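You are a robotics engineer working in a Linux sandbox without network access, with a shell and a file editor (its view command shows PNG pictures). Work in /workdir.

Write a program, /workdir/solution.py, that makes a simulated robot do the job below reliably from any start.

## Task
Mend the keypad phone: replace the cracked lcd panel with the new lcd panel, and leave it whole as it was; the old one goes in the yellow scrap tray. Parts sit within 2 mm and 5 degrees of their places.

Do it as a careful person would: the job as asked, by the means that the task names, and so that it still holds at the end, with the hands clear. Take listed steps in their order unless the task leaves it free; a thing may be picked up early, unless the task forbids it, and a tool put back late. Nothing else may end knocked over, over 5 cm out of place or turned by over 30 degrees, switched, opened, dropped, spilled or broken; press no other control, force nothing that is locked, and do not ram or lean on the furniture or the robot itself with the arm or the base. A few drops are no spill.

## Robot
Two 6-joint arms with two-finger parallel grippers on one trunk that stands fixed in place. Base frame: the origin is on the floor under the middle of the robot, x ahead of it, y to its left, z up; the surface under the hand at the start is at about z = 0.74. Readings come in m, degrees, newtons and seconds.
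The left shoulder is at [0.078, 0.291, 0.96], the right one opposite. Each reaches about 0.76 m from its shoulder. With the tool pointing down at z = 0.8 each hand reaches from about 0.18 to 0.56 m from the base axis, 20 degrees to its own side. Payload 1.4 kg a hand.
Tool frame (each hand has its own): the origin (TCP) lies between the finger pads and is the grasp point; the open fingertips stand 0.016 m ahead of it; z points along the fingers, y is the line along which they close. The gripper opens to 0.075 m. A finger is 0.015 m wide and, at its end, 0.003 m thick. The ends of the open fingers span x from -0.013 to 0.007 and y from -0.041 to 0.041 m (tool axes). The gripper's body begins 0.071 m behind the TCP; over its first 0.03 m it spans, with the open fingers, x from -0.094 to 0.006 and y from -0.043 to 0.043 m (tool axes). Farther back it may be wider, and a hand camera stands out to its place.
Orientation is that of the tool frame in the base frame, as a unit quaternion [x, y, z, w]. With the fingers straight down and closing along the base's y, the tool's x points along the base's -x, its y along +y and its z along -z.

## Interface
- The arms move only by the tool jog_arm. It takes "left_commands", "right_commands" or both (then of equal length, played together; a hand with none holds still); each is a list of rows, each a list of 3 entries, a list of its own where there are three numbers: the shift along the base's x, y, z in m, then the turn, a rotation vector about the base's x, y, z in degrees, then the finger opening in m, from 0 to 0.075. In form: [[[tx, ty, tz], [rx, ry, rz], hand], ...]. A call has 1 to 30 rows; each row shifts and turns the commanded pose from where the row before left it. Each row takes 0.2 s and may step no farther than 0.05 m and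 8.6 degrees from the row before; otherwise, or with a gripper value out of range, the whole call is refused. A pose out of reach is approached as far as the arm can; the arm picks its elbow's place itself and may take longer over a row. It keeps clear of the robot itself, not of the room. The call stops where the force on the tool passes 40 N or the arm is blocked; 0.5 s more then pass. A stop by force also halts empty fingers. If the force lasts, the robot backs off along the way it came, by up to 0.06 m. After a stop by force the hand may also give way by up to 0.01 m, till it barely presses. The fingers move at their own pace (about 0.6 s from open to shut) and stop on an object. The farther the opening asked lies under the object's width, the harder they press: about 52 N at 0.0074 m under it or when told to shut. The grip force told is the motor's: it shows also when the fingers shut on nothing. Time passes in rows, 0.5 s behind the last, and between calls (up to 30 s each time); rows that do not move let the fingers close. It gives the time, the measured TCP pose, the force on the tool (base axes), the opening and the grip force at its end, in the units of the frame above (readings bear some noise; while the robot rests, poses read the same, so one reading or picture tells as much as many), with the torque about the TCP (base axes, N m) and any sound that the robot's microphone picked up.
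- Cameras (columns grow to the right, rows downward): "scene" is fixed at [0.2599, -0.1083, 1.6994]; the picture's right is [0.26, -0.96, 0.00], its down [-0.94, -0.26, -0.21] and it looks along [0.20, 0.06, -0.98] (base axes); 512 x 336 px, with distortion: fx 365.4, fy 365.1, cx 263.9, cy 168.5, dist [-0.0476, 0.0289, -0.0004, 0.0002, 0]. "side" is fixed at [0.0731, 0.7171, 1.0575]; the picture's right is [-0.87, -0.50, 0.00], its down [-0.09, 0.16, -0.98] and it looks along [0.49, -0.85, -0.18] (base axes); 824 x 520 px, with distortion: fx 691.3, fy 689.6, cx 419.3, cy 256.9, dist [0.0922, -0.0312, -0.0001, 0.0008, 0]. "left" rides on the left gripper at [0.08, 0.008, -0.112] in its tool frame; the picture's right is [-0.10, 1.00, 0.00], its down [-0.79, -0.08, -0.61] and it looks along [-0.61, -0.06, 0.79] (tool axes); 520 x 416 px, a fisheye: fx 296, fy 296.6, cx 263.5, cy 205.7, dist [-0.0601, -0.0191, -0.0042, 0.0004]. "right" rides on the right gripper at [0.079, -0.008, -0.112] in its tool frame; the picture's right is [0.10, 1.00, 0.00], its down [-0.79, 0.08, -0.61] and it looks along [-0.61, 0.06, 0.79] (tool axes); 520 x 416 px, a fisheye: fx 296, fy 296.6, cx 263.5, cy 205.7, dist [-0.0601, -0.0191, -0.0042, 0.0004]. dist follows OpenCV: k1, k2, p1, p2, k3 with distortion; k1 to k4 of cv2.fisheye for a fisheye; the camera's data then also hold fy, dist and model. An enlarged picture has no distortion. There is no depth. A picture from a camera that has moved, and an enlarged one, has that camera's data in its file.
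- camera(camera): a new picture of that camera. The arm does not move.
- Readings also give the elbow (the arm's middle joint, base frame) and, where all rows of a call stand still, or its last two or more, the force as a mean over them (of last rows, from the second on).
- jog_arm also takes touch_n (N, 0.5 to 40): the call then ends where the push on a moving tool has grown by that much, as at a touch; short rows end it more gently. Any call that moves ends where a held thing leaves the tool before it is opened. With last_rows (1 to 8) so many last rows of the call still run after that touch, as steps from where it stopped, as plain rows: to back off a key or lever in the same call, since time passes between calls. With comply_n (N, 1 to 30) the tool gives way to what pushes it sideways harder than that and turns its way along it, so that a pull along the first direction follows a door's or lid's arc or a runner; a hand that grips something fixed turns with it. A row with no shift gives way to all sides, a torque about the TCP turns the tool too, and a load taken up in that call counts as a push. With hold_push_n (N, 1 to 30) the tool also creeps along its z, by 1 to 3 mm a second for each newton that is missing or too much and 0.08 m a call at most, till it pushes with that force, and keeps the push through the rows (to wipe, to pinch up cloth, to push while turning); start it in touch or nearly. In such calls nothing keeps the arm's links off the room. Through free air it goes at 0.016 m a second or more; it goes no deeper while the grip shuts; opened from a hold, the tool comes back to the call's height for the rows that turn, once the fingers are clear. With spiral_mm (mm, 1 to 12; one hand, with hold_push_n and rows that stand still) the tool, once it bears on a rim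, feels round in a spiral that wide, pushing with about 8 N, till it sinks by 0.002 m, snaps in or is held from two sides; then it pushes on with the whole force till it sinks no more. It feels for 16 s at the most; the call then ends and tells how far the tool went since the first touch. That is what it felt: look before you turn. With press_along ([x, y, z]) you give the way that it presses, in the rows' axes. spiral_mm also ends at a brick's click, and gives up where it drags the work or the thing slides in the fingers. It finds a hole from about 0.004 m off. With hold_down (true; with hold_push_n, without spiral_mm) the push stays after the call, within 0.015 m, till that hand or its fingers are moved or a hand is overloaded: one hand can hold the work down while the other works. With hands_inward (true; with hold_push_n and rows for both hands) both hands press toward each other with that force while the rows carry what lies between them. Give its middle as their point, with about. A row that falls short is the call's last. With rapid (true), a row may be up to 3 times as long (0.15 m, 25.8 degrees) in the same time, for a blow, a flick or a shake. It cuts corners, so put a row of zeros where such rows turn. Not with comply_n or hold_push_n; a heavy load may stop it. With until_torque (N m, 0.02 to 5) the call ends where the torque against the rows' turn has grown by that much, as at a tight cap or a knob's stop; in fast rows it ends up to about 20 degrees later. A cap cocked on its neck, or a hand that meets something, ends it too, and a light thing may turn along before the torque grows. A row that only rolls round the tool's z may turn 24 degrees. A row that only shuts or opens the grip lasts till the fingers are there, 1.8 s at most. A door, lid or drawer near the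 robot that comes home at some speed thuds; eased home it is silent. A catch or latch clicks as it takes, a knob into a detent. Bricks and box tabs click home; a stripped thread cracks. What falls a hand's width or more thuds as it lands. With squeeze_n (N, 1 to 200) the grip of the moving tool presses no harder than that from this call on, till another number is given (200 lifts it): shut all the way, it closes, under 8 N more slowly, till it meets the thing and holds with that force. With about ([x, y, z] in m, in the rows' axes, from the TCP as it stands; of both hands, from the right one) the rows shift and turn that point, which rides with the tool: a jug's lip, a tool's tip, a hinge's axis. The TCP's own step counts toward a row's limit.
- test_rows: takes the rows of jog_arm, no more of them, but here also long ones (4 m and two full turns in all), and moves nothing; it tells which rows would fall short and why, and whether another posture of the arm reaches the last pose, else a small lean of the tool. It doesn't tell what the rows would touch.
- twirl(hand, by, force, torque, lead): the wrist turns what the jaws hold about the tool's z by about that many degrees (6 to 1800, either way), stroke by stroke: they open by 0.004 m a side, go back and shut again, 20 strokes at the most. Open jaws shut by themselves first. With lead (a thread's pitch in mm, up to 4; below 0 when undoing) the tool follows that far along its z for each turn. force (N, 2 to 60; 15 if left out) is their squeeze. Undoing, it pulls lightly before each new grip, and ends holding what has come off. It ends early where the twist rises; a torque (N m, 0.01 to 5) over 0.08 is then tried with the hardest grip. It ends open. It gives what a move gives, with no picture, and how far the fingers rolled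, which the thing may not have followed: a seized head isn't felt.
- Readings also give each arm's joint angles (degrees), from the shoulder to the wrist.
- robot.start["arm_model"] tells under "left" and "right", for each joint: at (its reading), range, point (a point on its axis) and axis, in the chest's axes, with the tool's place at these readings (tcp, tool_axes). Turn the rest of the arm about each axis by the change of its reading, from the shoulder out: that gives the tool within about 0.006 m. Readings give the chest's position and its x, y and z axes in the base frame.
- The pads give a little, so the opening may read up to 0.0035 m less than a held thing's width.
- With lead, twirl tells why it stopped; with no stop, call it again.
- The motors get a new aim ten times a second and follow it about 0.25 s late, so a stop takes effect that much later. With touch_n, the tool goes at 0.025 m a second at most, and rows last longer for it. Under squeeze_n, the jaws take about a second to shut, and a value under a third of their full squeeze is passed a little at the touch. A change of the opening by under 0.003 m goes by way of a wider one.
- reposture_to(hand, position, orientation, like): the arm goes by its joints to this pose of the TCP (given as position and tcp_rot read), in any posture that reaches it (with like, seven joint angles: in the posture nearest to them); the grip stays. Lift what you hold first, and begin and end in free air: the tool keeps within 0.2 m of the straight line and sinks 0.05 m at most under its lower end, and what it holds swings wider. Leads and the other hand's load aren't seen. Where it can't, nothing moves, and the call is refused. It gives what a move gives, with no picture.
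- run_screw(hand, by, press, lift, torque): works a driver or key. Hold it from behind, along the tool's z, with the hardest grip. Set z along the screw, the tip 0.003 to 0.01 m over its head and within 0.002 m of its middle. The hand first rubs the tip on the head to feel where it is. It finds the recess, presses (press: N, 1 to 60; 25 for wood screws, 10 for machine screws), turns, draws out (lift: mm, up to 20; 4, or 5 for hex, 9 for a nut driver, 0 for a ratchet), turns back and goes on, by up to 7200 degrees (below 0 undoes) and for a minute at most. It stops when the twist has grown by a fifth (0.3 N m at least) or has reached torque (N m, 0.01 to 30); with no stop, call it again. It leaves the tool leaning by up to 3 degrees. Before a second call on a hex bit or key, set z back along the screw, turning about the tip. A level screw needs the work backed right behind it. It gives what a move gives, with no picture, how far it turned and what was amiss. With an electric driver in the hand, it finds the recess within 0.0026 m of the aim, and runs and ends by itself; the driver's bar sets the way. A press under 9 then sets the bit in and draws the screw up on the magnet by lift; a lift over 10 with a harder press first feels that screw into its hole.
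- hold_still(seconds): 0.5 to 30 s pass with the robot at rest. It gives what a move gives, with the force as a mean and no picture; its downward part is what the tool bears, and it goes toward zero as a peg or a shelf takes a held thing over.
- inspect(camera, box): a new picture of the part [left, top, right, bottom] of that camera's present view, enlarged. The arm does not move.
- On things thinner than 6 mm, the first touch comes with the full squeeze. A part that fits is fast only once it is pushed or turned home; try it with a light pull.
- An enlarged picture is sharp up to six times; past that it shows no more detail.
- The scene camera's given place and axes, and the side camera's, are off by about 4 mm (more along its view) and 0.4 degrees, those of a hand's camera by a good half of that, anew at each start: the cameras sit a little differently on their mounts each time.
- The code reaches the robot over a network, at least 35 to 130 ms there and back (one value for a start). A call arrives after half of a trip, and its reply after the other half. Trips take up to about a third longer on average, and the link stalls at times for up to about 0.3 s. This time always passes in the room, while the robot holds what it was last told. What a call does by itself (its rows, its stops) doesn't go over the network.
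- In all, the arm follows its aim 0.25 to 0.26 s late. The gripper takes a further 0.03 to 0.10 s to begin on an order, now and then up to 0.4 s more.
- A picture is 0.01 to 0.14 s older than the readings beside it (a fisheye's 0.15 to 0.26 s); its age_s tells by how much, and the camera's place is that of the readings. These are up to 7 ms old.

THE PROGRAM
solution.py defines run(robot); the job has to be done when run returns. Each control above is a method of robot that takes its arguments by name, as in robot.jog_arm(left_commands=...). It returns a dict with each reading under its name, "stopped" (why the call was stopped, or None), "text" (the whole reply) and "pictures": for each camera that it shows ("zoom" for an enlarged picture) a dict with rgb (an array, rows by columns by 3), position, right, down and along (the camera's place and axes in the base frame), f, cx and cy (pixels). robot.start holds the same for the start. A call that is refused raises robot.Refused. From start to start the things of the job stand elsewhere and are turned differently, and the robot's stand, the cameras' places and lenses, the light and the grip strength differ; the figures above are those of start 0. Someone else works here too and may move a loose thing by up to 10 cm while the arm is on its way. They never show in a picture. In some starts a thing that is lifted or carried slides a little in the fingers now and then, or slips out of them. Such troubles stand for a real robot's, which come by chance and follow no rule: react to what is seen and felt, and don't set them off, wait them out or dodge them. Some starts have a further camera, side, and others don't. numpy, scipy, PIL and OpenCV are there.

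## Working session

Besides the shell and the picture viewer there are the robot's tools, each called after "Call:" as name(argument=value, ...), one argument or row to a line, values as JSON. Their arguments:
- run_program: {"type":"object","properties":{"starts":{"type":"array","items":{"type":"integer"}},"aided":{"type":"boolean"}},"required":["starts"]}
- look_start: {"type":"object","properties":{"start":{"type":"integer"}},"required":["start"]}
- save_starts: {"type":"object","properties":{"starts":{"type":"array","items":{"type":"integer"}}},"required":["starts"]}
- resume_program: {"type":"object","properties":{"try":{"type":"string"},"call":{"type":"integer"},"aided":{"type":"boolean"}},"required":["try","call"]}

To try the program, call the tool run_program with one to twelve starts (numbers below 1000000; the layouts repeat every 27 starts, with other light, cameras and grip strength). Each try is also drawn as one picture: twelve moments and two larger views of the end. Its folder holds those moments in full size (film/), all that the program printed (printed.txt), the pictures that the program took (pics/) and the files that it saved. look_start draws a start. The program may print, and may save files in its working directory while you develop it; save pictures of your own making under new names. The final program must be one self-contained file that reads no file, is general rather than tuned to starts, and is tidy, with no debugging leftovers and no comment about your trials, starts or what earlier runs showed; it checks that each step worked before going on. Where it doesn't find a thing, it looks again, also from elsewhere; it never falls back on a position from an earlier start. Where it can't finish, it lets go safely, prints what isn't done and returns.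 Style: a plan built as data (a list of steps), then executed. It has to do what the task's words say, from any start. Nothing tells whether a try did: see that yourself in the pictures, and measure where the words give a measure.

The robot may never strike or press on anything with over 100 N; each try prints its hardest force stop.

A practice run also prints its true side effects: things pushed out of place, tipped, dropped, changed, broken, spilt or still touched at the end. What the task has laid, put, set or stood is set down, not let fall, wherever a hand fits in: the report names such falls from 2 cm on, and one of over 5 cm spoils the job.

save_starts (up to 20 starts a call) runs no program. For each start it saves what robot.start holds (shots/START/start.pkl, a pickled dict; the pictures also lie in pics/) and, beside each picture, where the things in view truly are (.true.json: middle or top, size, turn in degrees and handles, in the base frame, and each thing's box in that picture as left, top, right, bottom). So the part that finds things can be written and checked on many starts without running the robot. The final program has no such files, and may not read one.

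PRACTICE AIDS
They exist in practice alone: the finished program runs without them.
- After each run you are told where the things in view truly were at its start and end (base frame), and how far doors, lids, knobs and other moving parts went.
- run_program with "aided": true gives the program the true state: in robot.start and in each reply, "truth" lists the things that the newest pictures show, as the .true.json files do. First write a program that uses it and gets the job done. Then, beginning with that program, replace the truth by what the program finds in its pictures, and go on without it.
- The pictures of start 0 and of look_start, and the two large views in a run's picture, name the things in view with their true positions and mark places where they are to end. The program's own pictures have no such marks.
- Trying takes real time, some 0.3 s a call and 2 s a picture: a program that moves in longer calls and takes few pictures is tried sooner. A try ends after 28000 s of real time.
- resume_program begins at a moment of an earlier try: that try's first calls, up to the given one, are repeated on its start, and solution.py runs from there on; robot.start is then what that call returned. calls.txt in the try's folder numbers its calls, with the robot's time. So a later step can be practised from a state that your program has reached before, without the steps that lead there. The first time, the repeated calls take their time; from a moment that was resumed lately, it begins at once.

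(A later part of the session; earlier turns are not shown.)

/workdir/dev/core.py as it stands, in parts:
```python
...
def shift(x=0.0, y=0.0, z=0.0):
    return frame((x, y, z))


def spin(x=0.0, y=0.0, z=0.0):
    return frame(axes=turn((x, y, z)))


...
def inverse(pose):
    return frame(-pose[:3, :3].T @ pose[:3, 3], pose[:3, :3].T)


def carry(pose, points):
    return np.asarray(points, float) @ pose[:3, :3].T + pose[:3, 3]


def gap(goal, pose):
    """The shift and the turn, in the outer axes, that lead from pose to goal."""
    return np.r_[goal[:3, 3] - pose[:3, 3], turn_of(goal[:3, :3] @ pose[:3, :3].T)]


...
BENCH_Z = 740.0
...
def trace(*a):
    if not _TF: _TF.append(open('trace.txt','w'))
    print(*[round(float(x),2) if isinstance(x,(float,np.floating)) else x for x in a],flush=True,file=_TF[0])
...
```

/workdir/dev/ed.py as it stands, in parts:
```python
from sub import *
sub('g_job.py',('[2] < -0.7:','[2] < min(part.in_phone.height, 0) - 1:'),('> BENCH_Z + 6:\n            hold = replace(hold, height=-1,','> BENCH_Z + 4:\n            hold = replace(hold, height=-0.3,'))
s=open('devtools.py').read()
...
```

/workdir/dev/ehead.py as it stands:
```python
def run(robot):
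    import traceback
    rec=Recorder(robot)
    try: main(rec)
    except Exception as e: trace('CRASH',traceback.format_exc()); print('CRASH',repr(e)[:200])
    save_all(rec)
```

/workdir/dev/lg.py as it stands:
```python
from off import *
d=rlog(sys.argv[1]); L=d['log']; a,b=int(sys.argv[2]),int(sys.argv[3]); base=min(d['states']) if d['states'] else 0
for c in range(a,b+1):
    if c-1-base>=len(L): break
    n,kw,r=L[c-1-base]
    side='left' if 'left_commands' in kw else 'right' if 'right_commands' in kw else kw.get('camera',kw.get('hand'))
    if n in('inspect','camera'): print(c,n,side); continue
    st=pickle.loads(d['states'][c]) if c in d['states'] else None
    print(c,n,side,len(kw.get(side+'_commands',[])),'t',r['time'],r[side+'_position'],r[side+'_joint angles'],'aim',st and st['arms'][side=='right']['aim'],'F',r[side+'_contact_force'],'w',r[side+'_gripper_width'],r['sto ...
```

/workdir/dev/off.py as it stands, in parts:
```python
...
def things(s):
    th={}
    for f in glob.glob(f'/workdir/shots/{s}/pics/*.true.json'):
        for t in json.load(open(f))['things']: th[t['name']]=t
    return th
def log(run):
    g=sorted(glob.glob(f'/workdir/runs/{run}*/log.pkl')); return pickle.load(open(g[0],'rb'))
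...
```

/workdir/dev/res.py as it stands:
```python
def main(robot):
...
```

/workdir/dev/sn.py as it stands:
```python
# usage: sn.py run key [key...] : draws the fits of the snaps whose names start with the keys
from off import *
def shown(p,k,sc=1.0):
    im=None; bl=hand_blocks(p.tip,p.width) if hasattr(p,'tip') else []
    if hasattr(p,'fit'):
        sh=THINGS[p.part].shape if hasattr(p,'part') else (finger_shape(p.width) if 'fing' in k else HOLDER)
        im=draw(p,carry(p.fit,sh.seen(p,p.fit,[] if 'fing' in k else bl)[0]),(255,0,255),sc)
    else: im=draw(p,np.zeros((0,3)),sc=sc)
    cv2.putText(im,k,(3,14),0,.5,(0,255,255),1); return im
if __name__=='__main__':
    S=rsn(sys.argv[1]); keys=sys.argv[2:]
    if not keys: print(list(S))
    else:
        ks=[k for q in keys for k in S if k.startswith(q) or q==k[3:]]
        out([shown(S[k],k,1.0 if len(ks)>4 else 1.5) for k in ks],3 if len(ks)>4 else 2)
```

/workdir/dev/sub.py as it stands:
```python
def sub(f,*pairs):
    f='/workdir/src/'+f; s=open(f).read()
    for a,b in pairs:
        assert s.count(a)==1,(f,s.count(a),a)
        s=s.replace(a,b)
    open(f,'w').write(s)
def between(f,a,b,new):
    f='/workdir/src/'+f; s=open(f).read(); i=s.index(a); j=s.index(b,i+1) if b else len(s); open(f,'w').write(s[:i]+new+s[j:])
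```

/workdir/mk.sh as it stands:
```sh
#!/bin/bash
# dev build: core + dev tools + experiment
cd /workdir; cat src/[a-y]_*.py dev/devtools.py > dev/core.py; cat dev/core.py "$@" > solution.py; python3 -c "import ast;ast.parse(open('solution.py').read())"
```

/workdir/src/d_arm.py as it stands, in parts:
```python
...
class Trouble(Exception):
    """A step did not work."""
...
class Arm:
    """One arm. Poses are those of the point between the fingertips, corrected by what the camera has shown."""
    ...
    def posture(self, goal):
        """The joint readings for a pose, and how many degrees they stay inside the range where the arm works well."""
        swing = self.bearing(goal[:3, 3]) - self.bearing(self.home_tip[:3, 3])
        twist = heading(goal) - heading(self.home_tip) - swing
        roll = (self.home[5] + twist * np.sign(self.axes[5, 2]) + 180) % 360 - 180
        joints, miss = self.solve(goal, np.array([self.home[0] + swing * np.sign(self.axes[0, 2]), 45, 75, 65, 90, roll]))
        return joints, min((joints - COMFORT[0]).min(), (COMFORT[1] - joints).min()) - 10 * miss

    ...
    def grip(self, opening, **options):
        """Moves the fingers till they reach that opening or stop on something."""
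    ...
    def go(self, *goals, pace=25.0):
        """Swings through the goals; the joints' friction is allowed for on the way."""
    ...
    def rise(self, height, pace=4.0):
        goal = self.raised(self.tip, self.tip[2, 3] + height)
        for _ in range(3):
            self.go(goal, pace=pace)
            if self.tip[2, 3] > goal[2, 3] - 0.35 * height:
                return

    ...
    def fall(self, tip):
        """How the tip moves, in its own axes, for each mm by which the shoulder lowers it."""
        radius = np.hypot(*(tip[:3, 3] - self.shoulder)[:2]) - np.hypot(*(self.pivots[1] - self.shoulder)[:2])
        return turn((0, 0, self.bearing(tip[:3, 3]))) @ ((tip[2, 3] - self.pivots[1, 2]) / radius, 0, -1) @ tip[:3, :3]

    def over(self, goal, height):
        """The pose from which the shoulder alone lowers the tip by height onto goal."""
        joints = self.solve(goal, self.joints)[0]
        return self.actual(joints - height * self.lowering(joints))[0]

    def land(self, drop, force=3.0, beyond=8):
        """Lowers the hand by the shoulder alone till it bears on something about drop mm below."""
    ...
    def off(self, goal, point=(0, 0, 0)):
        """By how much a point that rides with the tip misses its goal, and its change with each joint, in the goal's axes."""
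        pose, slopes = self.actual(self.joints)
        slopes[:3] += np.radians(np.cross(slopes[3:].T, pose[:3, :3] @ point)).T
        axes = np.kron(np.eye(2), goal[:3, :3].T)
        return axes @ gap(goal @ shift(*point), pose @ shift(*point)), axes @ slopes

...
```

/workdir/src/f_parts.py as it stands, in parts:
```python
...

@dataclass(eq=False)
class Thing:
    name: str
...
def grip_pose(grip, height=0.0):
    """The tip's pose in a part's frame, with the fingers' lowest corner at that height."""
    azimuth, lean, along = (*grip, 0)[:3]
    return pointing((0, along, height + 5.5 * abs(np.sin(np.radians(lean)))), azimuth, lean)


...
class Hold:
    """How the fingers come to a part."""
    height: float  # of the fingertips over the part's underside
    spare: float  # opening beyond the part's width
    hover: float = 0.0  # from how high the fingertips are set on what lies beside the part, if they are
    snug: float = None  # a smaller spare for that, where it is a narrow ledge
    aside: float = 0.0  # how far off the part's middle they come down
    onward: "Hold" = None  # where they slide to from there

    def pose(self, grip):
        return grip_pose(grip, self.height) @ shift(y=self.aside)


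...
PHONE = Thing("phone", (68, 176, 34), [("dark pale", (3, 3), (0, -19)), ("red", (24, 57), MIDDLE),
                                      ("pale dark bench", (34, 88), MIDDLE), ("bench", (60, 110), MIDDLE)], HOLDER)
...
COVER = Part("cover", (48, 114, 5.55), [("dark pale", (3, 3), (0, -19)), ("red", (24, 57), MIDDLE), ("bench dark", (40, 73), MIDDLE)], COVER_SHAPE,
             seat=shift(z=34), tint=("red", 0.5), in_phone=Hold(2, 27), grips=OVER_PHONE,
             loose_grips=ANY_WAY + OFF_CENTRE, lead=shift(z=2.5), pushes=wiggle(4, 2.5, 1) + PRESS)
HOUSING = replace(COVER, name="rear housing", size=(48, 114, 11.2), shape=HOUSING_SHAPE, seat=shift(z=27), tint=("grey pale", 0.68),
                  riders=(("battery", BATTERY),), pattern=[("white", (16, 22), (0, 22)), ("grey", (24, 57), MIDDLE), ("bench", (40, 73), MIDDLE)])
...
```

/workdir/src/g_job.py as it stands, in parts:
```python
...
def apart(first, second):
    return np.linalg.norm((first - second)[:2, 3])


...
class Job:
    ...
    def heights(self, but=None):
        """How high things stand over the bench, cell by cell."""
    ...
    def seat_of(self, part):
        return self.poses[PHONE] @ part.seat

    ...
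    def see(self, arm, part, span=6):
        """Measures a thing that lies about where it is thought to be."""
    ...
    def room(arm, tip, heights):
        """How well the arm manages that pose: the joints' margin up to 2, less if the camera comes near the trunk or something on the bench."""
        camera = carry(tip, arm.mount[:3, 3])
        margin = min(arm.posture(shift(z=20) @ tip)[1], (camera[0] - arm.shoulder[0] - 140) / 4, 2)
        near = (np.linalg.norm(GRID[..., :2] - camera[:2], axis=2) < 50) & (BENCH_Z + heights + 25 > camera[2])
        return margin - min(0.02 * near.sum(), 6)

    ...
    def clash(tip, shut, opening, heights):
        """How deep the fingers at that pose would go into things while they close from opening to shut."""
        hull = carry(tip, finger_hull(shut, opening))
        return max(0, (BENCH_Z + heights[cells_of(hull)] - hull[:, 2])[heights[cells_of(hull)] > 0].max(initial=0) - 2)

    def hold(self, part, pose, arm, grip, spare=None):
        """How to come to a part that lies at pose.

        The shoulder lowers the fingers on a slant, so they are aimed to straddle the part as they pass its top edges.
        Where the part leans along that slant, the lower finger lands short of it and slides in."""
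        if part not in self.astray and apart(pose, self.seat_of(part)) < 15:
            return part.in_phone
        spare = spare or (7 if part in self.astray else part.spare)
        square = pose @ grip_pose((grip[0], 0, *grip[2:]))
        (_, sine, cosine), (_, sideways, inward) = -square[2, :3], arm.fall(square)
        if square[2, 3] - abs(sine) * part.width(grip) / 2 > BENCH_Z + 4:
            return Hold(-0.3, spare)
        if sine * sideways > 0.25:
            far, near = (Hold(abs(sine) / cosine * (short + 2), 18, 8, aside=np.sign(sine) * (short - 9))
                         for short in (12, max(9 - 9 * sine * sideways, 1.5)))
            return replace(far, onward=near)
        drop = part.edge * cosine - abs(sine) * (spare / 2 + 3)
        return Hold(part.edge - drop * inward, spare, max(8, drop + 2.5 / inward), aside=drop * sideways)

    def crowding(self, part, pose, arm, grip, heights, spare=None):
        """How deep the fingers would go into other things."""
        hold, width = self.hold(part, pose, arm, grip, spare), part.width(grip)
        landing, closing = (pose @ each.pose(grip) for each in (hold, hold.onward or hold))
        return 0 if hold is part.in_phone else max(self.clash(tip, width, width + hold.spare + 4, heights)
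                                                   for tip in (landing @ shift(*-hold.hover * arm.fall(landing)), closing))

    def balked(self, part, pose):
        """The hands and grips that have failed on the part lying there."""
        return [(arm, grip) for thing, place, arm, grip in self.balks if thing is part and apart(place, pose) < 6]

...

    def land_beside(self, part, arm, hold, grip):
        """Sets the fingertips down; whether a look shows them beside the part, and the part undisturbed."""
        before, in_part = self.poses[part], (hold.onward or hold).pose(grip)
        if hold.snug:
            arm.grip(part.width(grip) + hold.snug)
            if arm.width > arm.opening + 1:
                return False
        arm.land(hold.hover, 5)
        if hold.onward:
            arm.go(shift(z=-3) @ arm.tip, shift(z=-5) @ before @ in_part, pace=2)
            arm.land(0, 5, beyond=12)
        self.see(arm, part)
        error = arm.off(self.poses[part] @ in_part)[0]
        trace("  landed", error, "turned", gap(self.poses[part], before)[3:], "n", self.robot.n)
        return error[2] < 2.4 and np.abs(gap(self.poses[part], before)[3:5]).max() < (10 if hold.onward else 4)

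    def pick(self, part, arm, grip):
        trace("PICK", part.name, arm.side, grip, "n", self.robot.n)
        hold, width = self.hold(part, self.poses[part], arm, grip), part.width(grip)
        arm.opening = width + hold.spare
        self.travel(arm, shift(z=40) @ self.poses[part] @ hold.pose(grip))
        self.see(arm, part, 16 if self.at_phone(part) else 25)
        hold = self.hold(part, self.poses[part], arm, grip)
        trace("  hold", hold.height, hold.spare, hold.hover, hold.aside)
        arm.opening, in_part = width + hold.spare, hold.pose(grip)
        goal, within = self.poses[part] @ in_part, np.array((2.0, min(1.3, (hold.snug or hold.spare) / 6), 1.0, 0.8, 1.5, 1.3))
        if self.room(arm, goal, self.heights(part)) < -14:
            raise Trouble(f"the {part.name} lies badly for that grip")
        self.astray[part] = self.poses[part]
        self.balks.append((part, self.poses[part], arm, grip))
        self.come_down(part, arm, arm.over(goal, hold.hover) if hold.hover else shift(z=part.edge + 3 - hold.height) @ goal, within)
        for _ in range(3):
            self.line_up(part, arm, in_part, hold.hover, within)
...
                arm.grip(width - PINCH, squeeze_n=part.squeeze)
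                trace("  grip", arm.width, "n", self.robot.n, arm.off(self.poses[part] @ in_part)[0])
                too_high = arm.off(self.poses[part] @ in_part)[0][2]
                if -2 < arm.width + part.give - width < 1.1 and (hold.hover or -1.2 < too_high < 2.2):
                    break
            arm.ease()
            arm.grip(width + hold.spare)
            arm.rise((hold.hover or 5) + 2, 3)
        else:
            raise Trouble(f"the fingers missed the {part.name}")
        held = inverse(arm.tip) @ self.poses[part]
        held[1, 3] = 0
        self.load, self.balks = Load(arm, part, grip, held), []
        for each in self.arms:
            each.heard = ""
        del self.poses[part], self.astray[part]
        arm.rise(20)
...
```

```bash
cd /workdir; grep -av "^search\|^  outline" runs/072_start85/trace.txt | cut -c1-200 | head -20; cd dev; python3 sn.py 072_start85; python3 lg.py 072_start85 80 100 | cut -c1-200
```

```text
  poor 0.37 [488.81 125.39 729.93]
  wide 0.93 112 [490.55 108.92 754.79]
  see rear housing 0.93 112 moved [ -3.51  -2.66  14.79  -0.73 -40.55   0.62] at [490.55 108.92 754.79] tilt 40.56 seat 
TIDY rear housing [-36.71  10.35  14.79] [ -0.10 -40.56  -1.09] left (270, 0) crowding 0 n 78
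PICK rear housing left (270, 0) n 78
  see rear housing 0.86 154 moved [ 1.45 -2.45  0.24 -0.11 -1.19  0.19] at [492.00 106.47 755.03] tilt 41.75 seat 
  hold 12.5 18 8 3.0
  see rear housing 0.76 136 moved [-0.25 -0.25 -0.68 -0.05  0.50  0.05] at [491.74 106.22 754.35] tilt 41.25 seat 
   land 8 8 z 761.51 ahead [ 0.04  3.11 -0.00  0.19  0.11 -0.00] lag 1.5 push 1.61 F [-6.3, 4.5, 10.6]
   land 0 0 z 760.86 ahead [-0.04  3.13  0.01  0.10  0.03  0.08] lag 1.73 push 1.63 F [-6.5, 2.8, 11.8]
  see rear housing 0.75 133 moved [-0.24  1.24 -2.20  0.13  0.31  0.10] at [491.51 107.45 752.15] tilt 40.94 seat 
  landed [-2.86 -2.50  4.04  0.27 -0.58 -1.09] turned [0.13 0.31 0.10] n 88
  see rear housing 0.72 129 moved [ 0.68  0.00  2.22 -0.11 -0.33 -0.02] at [492.19 107.46 754.37] tilt 41.27 seat 
  lined [ 0.74  0.87  0.40  0.56  0.17 -0.37] n 94
  poor 0.71 [492.01 106.86 754.33]
  wide 0.68 71 [514.93 100.30 776.97]
  see rear housing 0.71 126 moved [-0.18 -0.60 -0.04  0.02  0.05 -0.03] at [492.01 106.86 754.33] tilt 41.22 seat 
   land 8 8 z 760.93 ahead [-0.04  3.01  0.00  0.19  0.03 -0.02] lag 1.71 push 1.61 F [-6.0, 3.8, 11.6]
  [call 98] stopped in row 7 (left hand): the force on the tool passed its limit at 40 N (the readings are from after the stop); the commanded pose is now the measured one None
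CRASH Traceback (most recent call last):
['075found', '078wide', '078see', '080see', '084see', '088see', '092see', '096wide', '096see']
80 inspect left
81 jog_arm left 5 t 118.9 [0.4725, 0.0968, 0.8007] [26.6, 30.1, 0.0, 131.9, -24.1, 105.0, 108.7] aim [ 26.73  29.85 131.64 -24.64 105.10 108.77] F [-0.2, -0.9, 0.3] w 0.0664  []
82 jog_arm left 2 t 119.9 [0.4727, 0.0964, 0.7933] [26.6, 31.8, 0.0, 131.9, -25.8, 105.1, 108.7] aim [ 26.64  31.03 131.68 -25.62 105.03 108.65] F [-0.3, 0.1, -1.3] w 0.0664  []
83 jog_arm left 2 t 120.9 [0.473, 0.096, 0.789] [26.6, 32.8, 0.0, 132.0, -26.9, 105.1, 108.8] aim [ 26.73  32.23 131.68 -27.00 105.04 108.79] F [-0.4, -0.7, -0.6] w 0.0664  []
84 inspect left
85 jog_arm left 10 t 123.9 [0.4708, 0.0972, 0.7818] [26.6, 33.8, 0.0, 132.0, -27.1, 105.0, 108.8] aim [ 26.69  36.54 131.72 -27.09 105.04 108.73] F [-6.3, 4.5, 10.6] w 0.0658  []
86 jog_arm left 11 t 126.7 [0.4784, 0.0949, 0.7828] [26.1, 34.3, 0.0, 129.3, -24.3, 104.0, 107.7] aim [ 25.92  35.62 128.58 -26.08 104.39 108.33] F [-4.2, 2.3, 5.3] w 0.0659  []
87 jog_arm left 7 t 128.7 [0.4779, 0.0946, 0.7813] [26.1, 34.5, 0.0, 129.3, -24.4, 104.0, 107.6] aim [ 26.07  37.48 128.94 -24.68 104.05 107.76] F [-6.5, 2.8, 11.8] w 0.0659  []
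88 inspect left
89 jog_arm left 2 t 130.2 [0.4784, 0.0946, 0.7826] [26.1, 34.3, 0.0, 129.2, -24.3, 103.9, 107.6] aim [ 26.11  35.21 128.94 -24.77 104.02 107.68] F [-5.9, 2.5, 8.3] w 0.0658  []
90 jog_arm left 1 t 130.9 [0.4784, 0.0946, 0.7827] [26.1, 34.3, 0.0, 129.2, -24.3, 103.9, 107.6] aim [ 26.11  35.21 128.94 -24.77 104.02 107.68] F [-5.8, 3.0, 8.1] w 0.0658  []
91 jog_arm left 7 t 132.9 [0.478, 0.0949, 0.7925] [26.0, 32.2, 0.0, 129.2, -22.1, 103.9, 107.6] aim [ 26.06  32.09 128.85 -22.55 103.96 107.68] F [-0.5, 0.6, 0.6] w 0.0659  []
92 inspect left
93 jog_arm left 2 t 134.4 [0.4771, 0.0954, 0.7926] [26.2, 32.2, 0.0, 130.0, -23.5, 104.4, 108.3] aim [ 26.28  32.06 129.77 -23.67 104.47 108.28] F [-0.7, 0.8, -0.6] w 0.0659  []
94 jog_arm left 2 t 135.3 [0.4743, 0.0967, 0.7909] [26.4, 32.3, 0.0, 131.1, -24.7, 104.8, 108.7] aim [ 26.54  32.07 130.79 -25.01 105.03 108.91] F [0.3, -0.3, 0.6] w 0.0659  []
95 inspect left
96 inspect left
97 jog_arm left 10 t 140.5 [0.4711, 0.0977, 0.7813] [26.4, 33.6, 0.0, 131.1, -24.9, 104.8, 108.7] aim [ 26.46  36.44 130.76 -25.04 104.92 108.79] F [-6.0, 3.8, 11.6] w 0.0658  []
98 jog_arm left 11 t 142.4 [0.4757, 0.0971, 0.7832] [26.2, 33.8, 0.0, 130.2, -24.6, 104.6, 108.4] aim [ 25.85  35.81 128.47 -26.14 104.55 108.47] F [-0.6, -0.3, 3.1] w 0.066 stopped in row 7 (left han
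```

```bash
cd /workdir; cat > /tmp/e.py <<'X'
import sys; sys.path.insert(0,'dev')
from sub import *
between('f_parts.py','    aside: float = 0.0','@dataclass(eq=False)\nclass Part','''    aside: float = 0.0  # how far off the part's middle they begin to close
    roll: float = 0.0  # how far the hand is tipped against the part, about the fingers' width
    first: tuple = (0, 0, 0)  # where, from the hovering tip and in its axes, they stop first

    def pose(self, grip):
        return grip_pose(grip, self.height) @ shift(y=self.aside) @ spin(self.roll)


''')
sub('f_parts.py',('in_phone=Hold(2, 27),','in_phone=Hold(2, 27, first=(0, 0, -6)),'))
between('g_job.py','    def hold(self, part,','    def balked(','''    def hold(self, part, pose, arm, grip, spare=None):
        """How to come to a part that lies at pose.

        The shoulder lowers the fingers on a slant, so they are aimed to straddle the part as they pass its top edges.
        Where the part leans along that slant, the lower finger is brought close to its foot before it is set down."""
        if part not in self.astray and apart(pose, self.seat_of(part)) < 15:
            return part.in_phone
        spare = spare or (7 if part in self.astray else part.spare)
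        square = pose @ grip_pose((grip[0], 0, *grip[2:]))
        (_, sine, cosine), (_, sideways, inward) = -square[2, :3], arm.fall(square)
        if square[2, 3] - abs(sine) * part.width(grip) / 2 > BENCH_Z + 4:
            return Hold(-0.3, spare, first=(0, 0, -part.edge - 3))
        if sine * sideways > 0.35:
            low = np.sign(sine)
            return Hold(6 * abs(sine) / cosine - 2.5, 16, 2, aside=-4 * low, roll=-5 * low, first=(0, 3 * low, -9))
        drop = part.edge * cosine - abs(sine) * (spare / 2 + 3)
        return Hold(part.edge - drop * inward, spare, max(8, drop + 2.5 / inward), aside=drop * sideways)

    def crowding(self, part, pose, arm, grip, heights, spare=None):
        """How deep the fingers would go into other things."""
        hold, width = self.hold(part, pose, arm, grip, spare), part.width(grip)
        tip = pose @ hold.pose(grip)
        return 0 if hold is part.in_phone else max(
            self.clash(tip @ shift(*-height * arm.fall(tip)), width, width + hold.spare + 4, heights) for height in (0, hold.hover))

''')
between('g_job.py','    def land_beside(','    def pick(','''    def land_beside(self, part, arm, hold, grip):
        """Sets the fingertips down; whether a look shows them beside the part, and the part undisturbed."""
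        before = self.poses[part]
        if hold.snug:
            arm.grip(part.width(grip) + hold.snug)
            if arm.width > arm.opening + 1:
                return False
        arm.land(hold.hover, 5)
        self.see(arm, part)
        error = arm.off(self.poses[part] @ hold.pose(grip))[0]
        trace("  landed", error, "turned", gap(self.poses[part], before)[3:], "n", self.robot.n)
        return error[2] < 2.4 and np.abs(gap(self.poses[part], before)[3:5]).max() < 4

''')
sub('g_job.py',('arm.over(goal, hold.hover) if hold.hover else shift(z=part.edge + 3 - hold.height) @ goal, within)','arm.over(goal, hold.hover) @ shift(*hold.first), within)'),
('''            arm.rise((hold.hover or 5) + 2, 3)
''','''            arm.go(arm.over(arm.tip, hold.hover + 2) @ shift(*hold.first), pace=3)
'''))
X
python3 /tmp/e.py; grep -n "arm.go(arm.over(arm.tip" -B8 -A4 src/g_job.py; ./mk.sh dev/ehead.py dev/res.py; cd dev; python3 - <<'X'
import sys; sys.path.insert(0,'/workdir/dev')
from off import *
class R: pass
r=R(); r.start=log('070_start85')['start']; a=Arm(r,'left')
j=Job(r); j.poses[PHONE]=shift(527,98,740); j.astray[HOUSING]=None
for th in (0,-10,-17,-25,-41,-50,20,40):
    P=shift(490,108,740+24*abs(np.sin(np.radians(th))))@spin(y=th); h=j.hold(HOUSING,P,a,(270,0))
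    w=24+h.spare/2; g=P@h.pose((270,0)); a.joints=a.posture(g)[0]; o=a.over(g,h.hover)
    print(th,[carry(inverse(P)@x,[(0,-w,0),(0,w,0)])[:,::2].ravel().round(1) for x in (g,o,o@shift(*h.first))], carry(g,[(0,-w-2,0),(0,w+2,0)])[:,2], h.hover)
X
```

```text
438-            if not hold.hover or self.land_beside(part, arm, hold, grip):
439-                arm.grip(width - PINCH, squeeze_n=part.squeeze)
440-                trace("  grip", arm.width, "n", self.robot.n, arm.off(self.poses[part] @ in_part)[0])
441-                too_high = arm.off(self.poses[part] @ in_part)[0][2]
442-                if -2 < arm.width + part.give - width < 1.1 and (hold.hover or -1.2 < too_high < 2.2):
443-                    break
444-            arm.ease()
445-            arm.grip(width + hold.spare)
446:            arm.go(arm.over(arm.tip, hold.hover + 2) @ shift(*hold.first), pace=3)
447-        else:
448-            raise Trouble(f"the fingers missed the {part.name}")
449-        held = inverse(arm.tip) @ self.poses[part]
450-        held[1, 3] = 0
0 [array([ 24.40,   0.00, -30.60,   0.00]), array([ 28.70,  10.10, -26.30,   9.00]), array([ 28.70,  10.10, -26.30,   9.00])] [740.00 740.00] 9.5
-10 [array([ 24.00,   1.80, -31.00,   1.80]), array([ 29.20,  10.00, -25.80,   9.00]), array([ 29.20,  10.00, -25.80,   9.00])] [750.42 740.17] 8.515565675053933
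-17 [array([ 24.10,   3.00, -30.90,   3.00]), array([ 29.80,  10.20, -25.20,   9.20]), array([ 29.80,  10.20, -25.20,   9.20])] [757.54 740.29] 8
-25 [array([ 24.60,   4.40, -30.40,   4.40]), array([ 31.00,  10.70, -24.00,   9.80]), array([ 31.00,  10.70, -24.00,   9.80])] [765.36 740.42] 8
-41 [array([ 35.90,  -0.10, -27.90,   5.50]), array([ 37.80,   1.00, -26.00,   6.40]), array([ 35.60,  10.30, -28.20,  15.60])] [780.40 740.43] 2
-50 [array([ 35.90,   1.90, -27.90,   7.40]), array([ 37.90,   2.70, -25.90,   8.00]), array([ 35.70,  11.90, -28.10,  17.20])] [788.48 740.40] 2
20 [array([ 27.20,   2.30, -27.80,   2.30]), array([ 25.30,  10.60, -29.60,   9.30]), array([ 25.30,  10.60, -29.60,   9.30])] [740.34 760.52] 8
40 [array([ 27.90,   5.80, -27.10,   5.80]), array([-11.70, -14.40, -66.10, -22.40]), array([-11.70, -14.40, -66.10, -22.40])] [740.64 778.57] 8
```

```bash
cd /workdir; cat > /tmp/e.py <<'X'
import sys; sys.path.insert(0,'dev')
from sub import *
sub('g_job.py',('''            arm.go(arm.over(arm.tip, hold.hover + 2) @ shift(*hold.first), pace=3)
''','''            arm.rise((hold.hover or 5) + 2, 3)
'''),('sine * sideways > 0.35','sine * sideways > 0.28'),
('''        if self.room(arm, goal, self.heights(part)) < -14:
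            raise Trouble(f"the {part.name} lies badly for that grip")
        self.astray[part] = self.poses[part]
        self.balks.append((part, self.poses[part], arm, grip))
''','''        self.balks.append((part, self.poses[part], arm, grip))
        if self.room(arm, goal, self.heights(part)) < -14:
            raise Trouble(f"the {part.name} lies badly for that grip")
        self.astray[part] = self.poses[part]
'''))
X
python3 /tmp/e.py; ./mk.sh dev/ehead.py dev/res.py
```

```text
(no output)
```

Call:
resume_program(
  try="070_start85",
  call=64,
)

```text
start 85: the program ran to its end; ended at 130 s after 27 calls; force stops 1, the hardest at 40 N; side effects: none; picture: runs/073_start85/film.png
truly, at the start (base frame, m): new lcd panel middle [0.48, -0.13, 0.742], turned -124.0 degrees; front housing middle [0.53, 0.092, 0.768], turned -90.0 degrees; rear housing middle [0.53, 0.092, 0.772], turned -90.0 degrees; red back cover middle [0.53, 0.092, 0.777], turned -90.0 degrees; scrap tray top [0.606, -0.06, 0.744], turned -74.0 degrees; purple cell middle [0.455, -0.233, 0.772], turned 98.0 degrees; purple cell middle [0.455, -0.283, 0.772], turned 145.0 degrees; purple cell middle [0.505, -0.233, 0.772], turned -90.0 degrees; purple cell middle [0.505, -0.283, 0.772], turned -43.0 degrees; purple cell middle [0.455, -0.333, 0.772], turned -168.0 degrees; purple cell middle [0.505, -0.333, 0.772], turned 4.0 degrees; yellow scrap tray middle [0.606, -0.06, 0.752], turned -74.0 degrees; purple cell middle [0.455, -0.383, 0.772], turned -121.0 degrees; purple cell middle [0.505, -0.383, 0.772], turned 51.0 degrees
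truly, at the end (base frame, m): new lcd panel middle [0.48, -0.13, 0.742], turned -124.0 degrees; green main board middle [0.53, 0.092, 0.771], turned -90.0 degrees; tiny loudspeaker middle [0.53, 0.054, 0.772], turned -90.0 degrees; camera module middle [0.53, 0.073, 0.773], turned -90.0 degrees; white flat battery middle [0.488, 0.121, 0.762], turned -91.0 degrees; front housing middle [0.53, 0.092, 0.768], turned -90.0 degrees; rear housing middle [0.49, 0.102, 0.76], turned -91.0 degrees; red back cover middle [0.305, 0.191, 0.743], turned -90.0 degrees; scrap tray top [0.606, -0.06, 0.744], turned -74.0 degrees; yellow scrap tray middle [0.606, -0.06, 0.752], turned -74.0 degrees; leaflet middle [0.806, 0.015, 0.873], turned -92.0 degrees; purple cell middle [0.455, -0.383, 0.772], turned -121.0 degrees; purple cell middle [0.505, -0.233, 0.772], turned -90.0 degrees; purple cell middle [0.455, -0.233, 0.772], turned 98.0 degrees; purple cell middle [0.455, -0.333, 0.772], turned -168.0 degrees; purple cell middle [0.455, -0.283, 0.772], turned 145.0 degrees
CRASH Trouble('the left arm was stopped: stopped in row 1 (left hand): the force on the tool passed its limit at 40 N (the readings are from after the stop); the commanded pose is now the measured one')
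```

```bash
cd /workdir; grep -av "^search\|^  outline" runs/073_start85/trace.txt | cut -c1-200 | head -30
```

```text
  poor 0.35 [488.53 125.89 729.95]
  wide 0.94 113 [490.49 108.66 754.80]
  see rear housing 0.94 113 moved [ -3.57  -2.92  14.80  -0.81 -40.55   0.67] at [490.49 108.66 754.80] tilt 40.55 seat 
TIDY rear housing [-36.78  10.09  14.80] [ -0.18 -40.55  -1.04] left (270, 0) crowding 0 n 78
PICK rear housing left (270, 0) n 78
  see rear housing 0.83 132 moved [ 0.73 -2.73  0.58 -0.06 -0.36 -0.03] at [491.21 105.93 755.38] tilt 40.91 seat 
  hold 2.7 16 2 -4.0
  poor 0.72 [491.53 106.41 754.36]
  wide 0.89 159 [491.55 106.32 754.43]
  see rear housing 0.89 159 moved [ 0.34  0.39 -0.95  0.03 -0.37  0.17] at [491.55 106.32 754.43] tilt 41.29 seat 
  lined [ 0.92 -0.90  0.31 -0.06 -0.28  0.15] n 87
  see rear housing 0.81 138 moved [ 0.23  0.73  0.05 -0.07  0.08  0.06] at [491.77 107.05 754.48] tilt 41.21 seat 
   land 2 2 z 758.46 ahead [-0.10  3.03 -0.05  0.17 -0.02 -0.08] lag 1.47 push 1.64 F [-5.1, 3.0, 9.8]
  see rear housing 0.81 138 moved [-1.00 -0.37 -1.98  0.03  0.21 -0.04] at [490.78 106.68 752.50] tilt 41.0 seat 
  landed [-0.08  0.42  1.31 -0.40 -0.31  0.12] turned [ 0.03  0.21 -0.04] n 90
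  [call 91] stopped in row 1 (left hand): the force on the tool passed its limit at 40 N (the readings are from after the stop); the commanded pose is now the measured one None
CRASH Traceback (most recent call last):
  File "solution.py", line 1775, in run
    try: main(rec)
         ~~~~^^^^^
  File "solution.py", line 1779, in main
    job=resume(robot,'070_start85',64); job.arms[0].stopped=True; job.recover(); steps(job,2,3)
                                                                  ~~~~~~~~~~~^^
  File "solution.py", line 1585, in recover
    self.tidy(part)
    ~~~~~~~~~^^^^^^
  File "solution.py", line 1575, in tidy
    self.pick(part, arm, grip)
    ~~~~~~~~~^^^^^^^^^^^^^^^^^
  File "solution.py", line 1364, in pick
```

```bash
cd /workdir && ls && wc -l src/*.py && cat dev/res.py && cat dev/r.sh
```

```text
build.py
dev
dump.py
mk.sh
mont.py
pics
runs
shots
solution.py
src
start0
v
    6 src/0_head.py
   86 src/a_geom.py
  254 src/b_vision.py
   65 src/c_shapes.py
  319 src/d_arm.py
   94 src/e_bench.py
  107 src/f_parts.py
  772 src/g_job.py
   14 src/z_run.py
 1717 total
def main(robot):
    job=resume(robot,'070_start85',64); job.arms[0].stopped=True; job.recover(); steps(job,2,3)
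#!/bin/bash
# r.sh run call first [last] : build a resuming solution
cat > /workdir/dev/res.py <<X
def main(robot):
    job=resume(robot,'$1',$2); steps(job,$3,${4:-99})
X
/workdir/mk.sh dev/ehead.py dev/res.py
```

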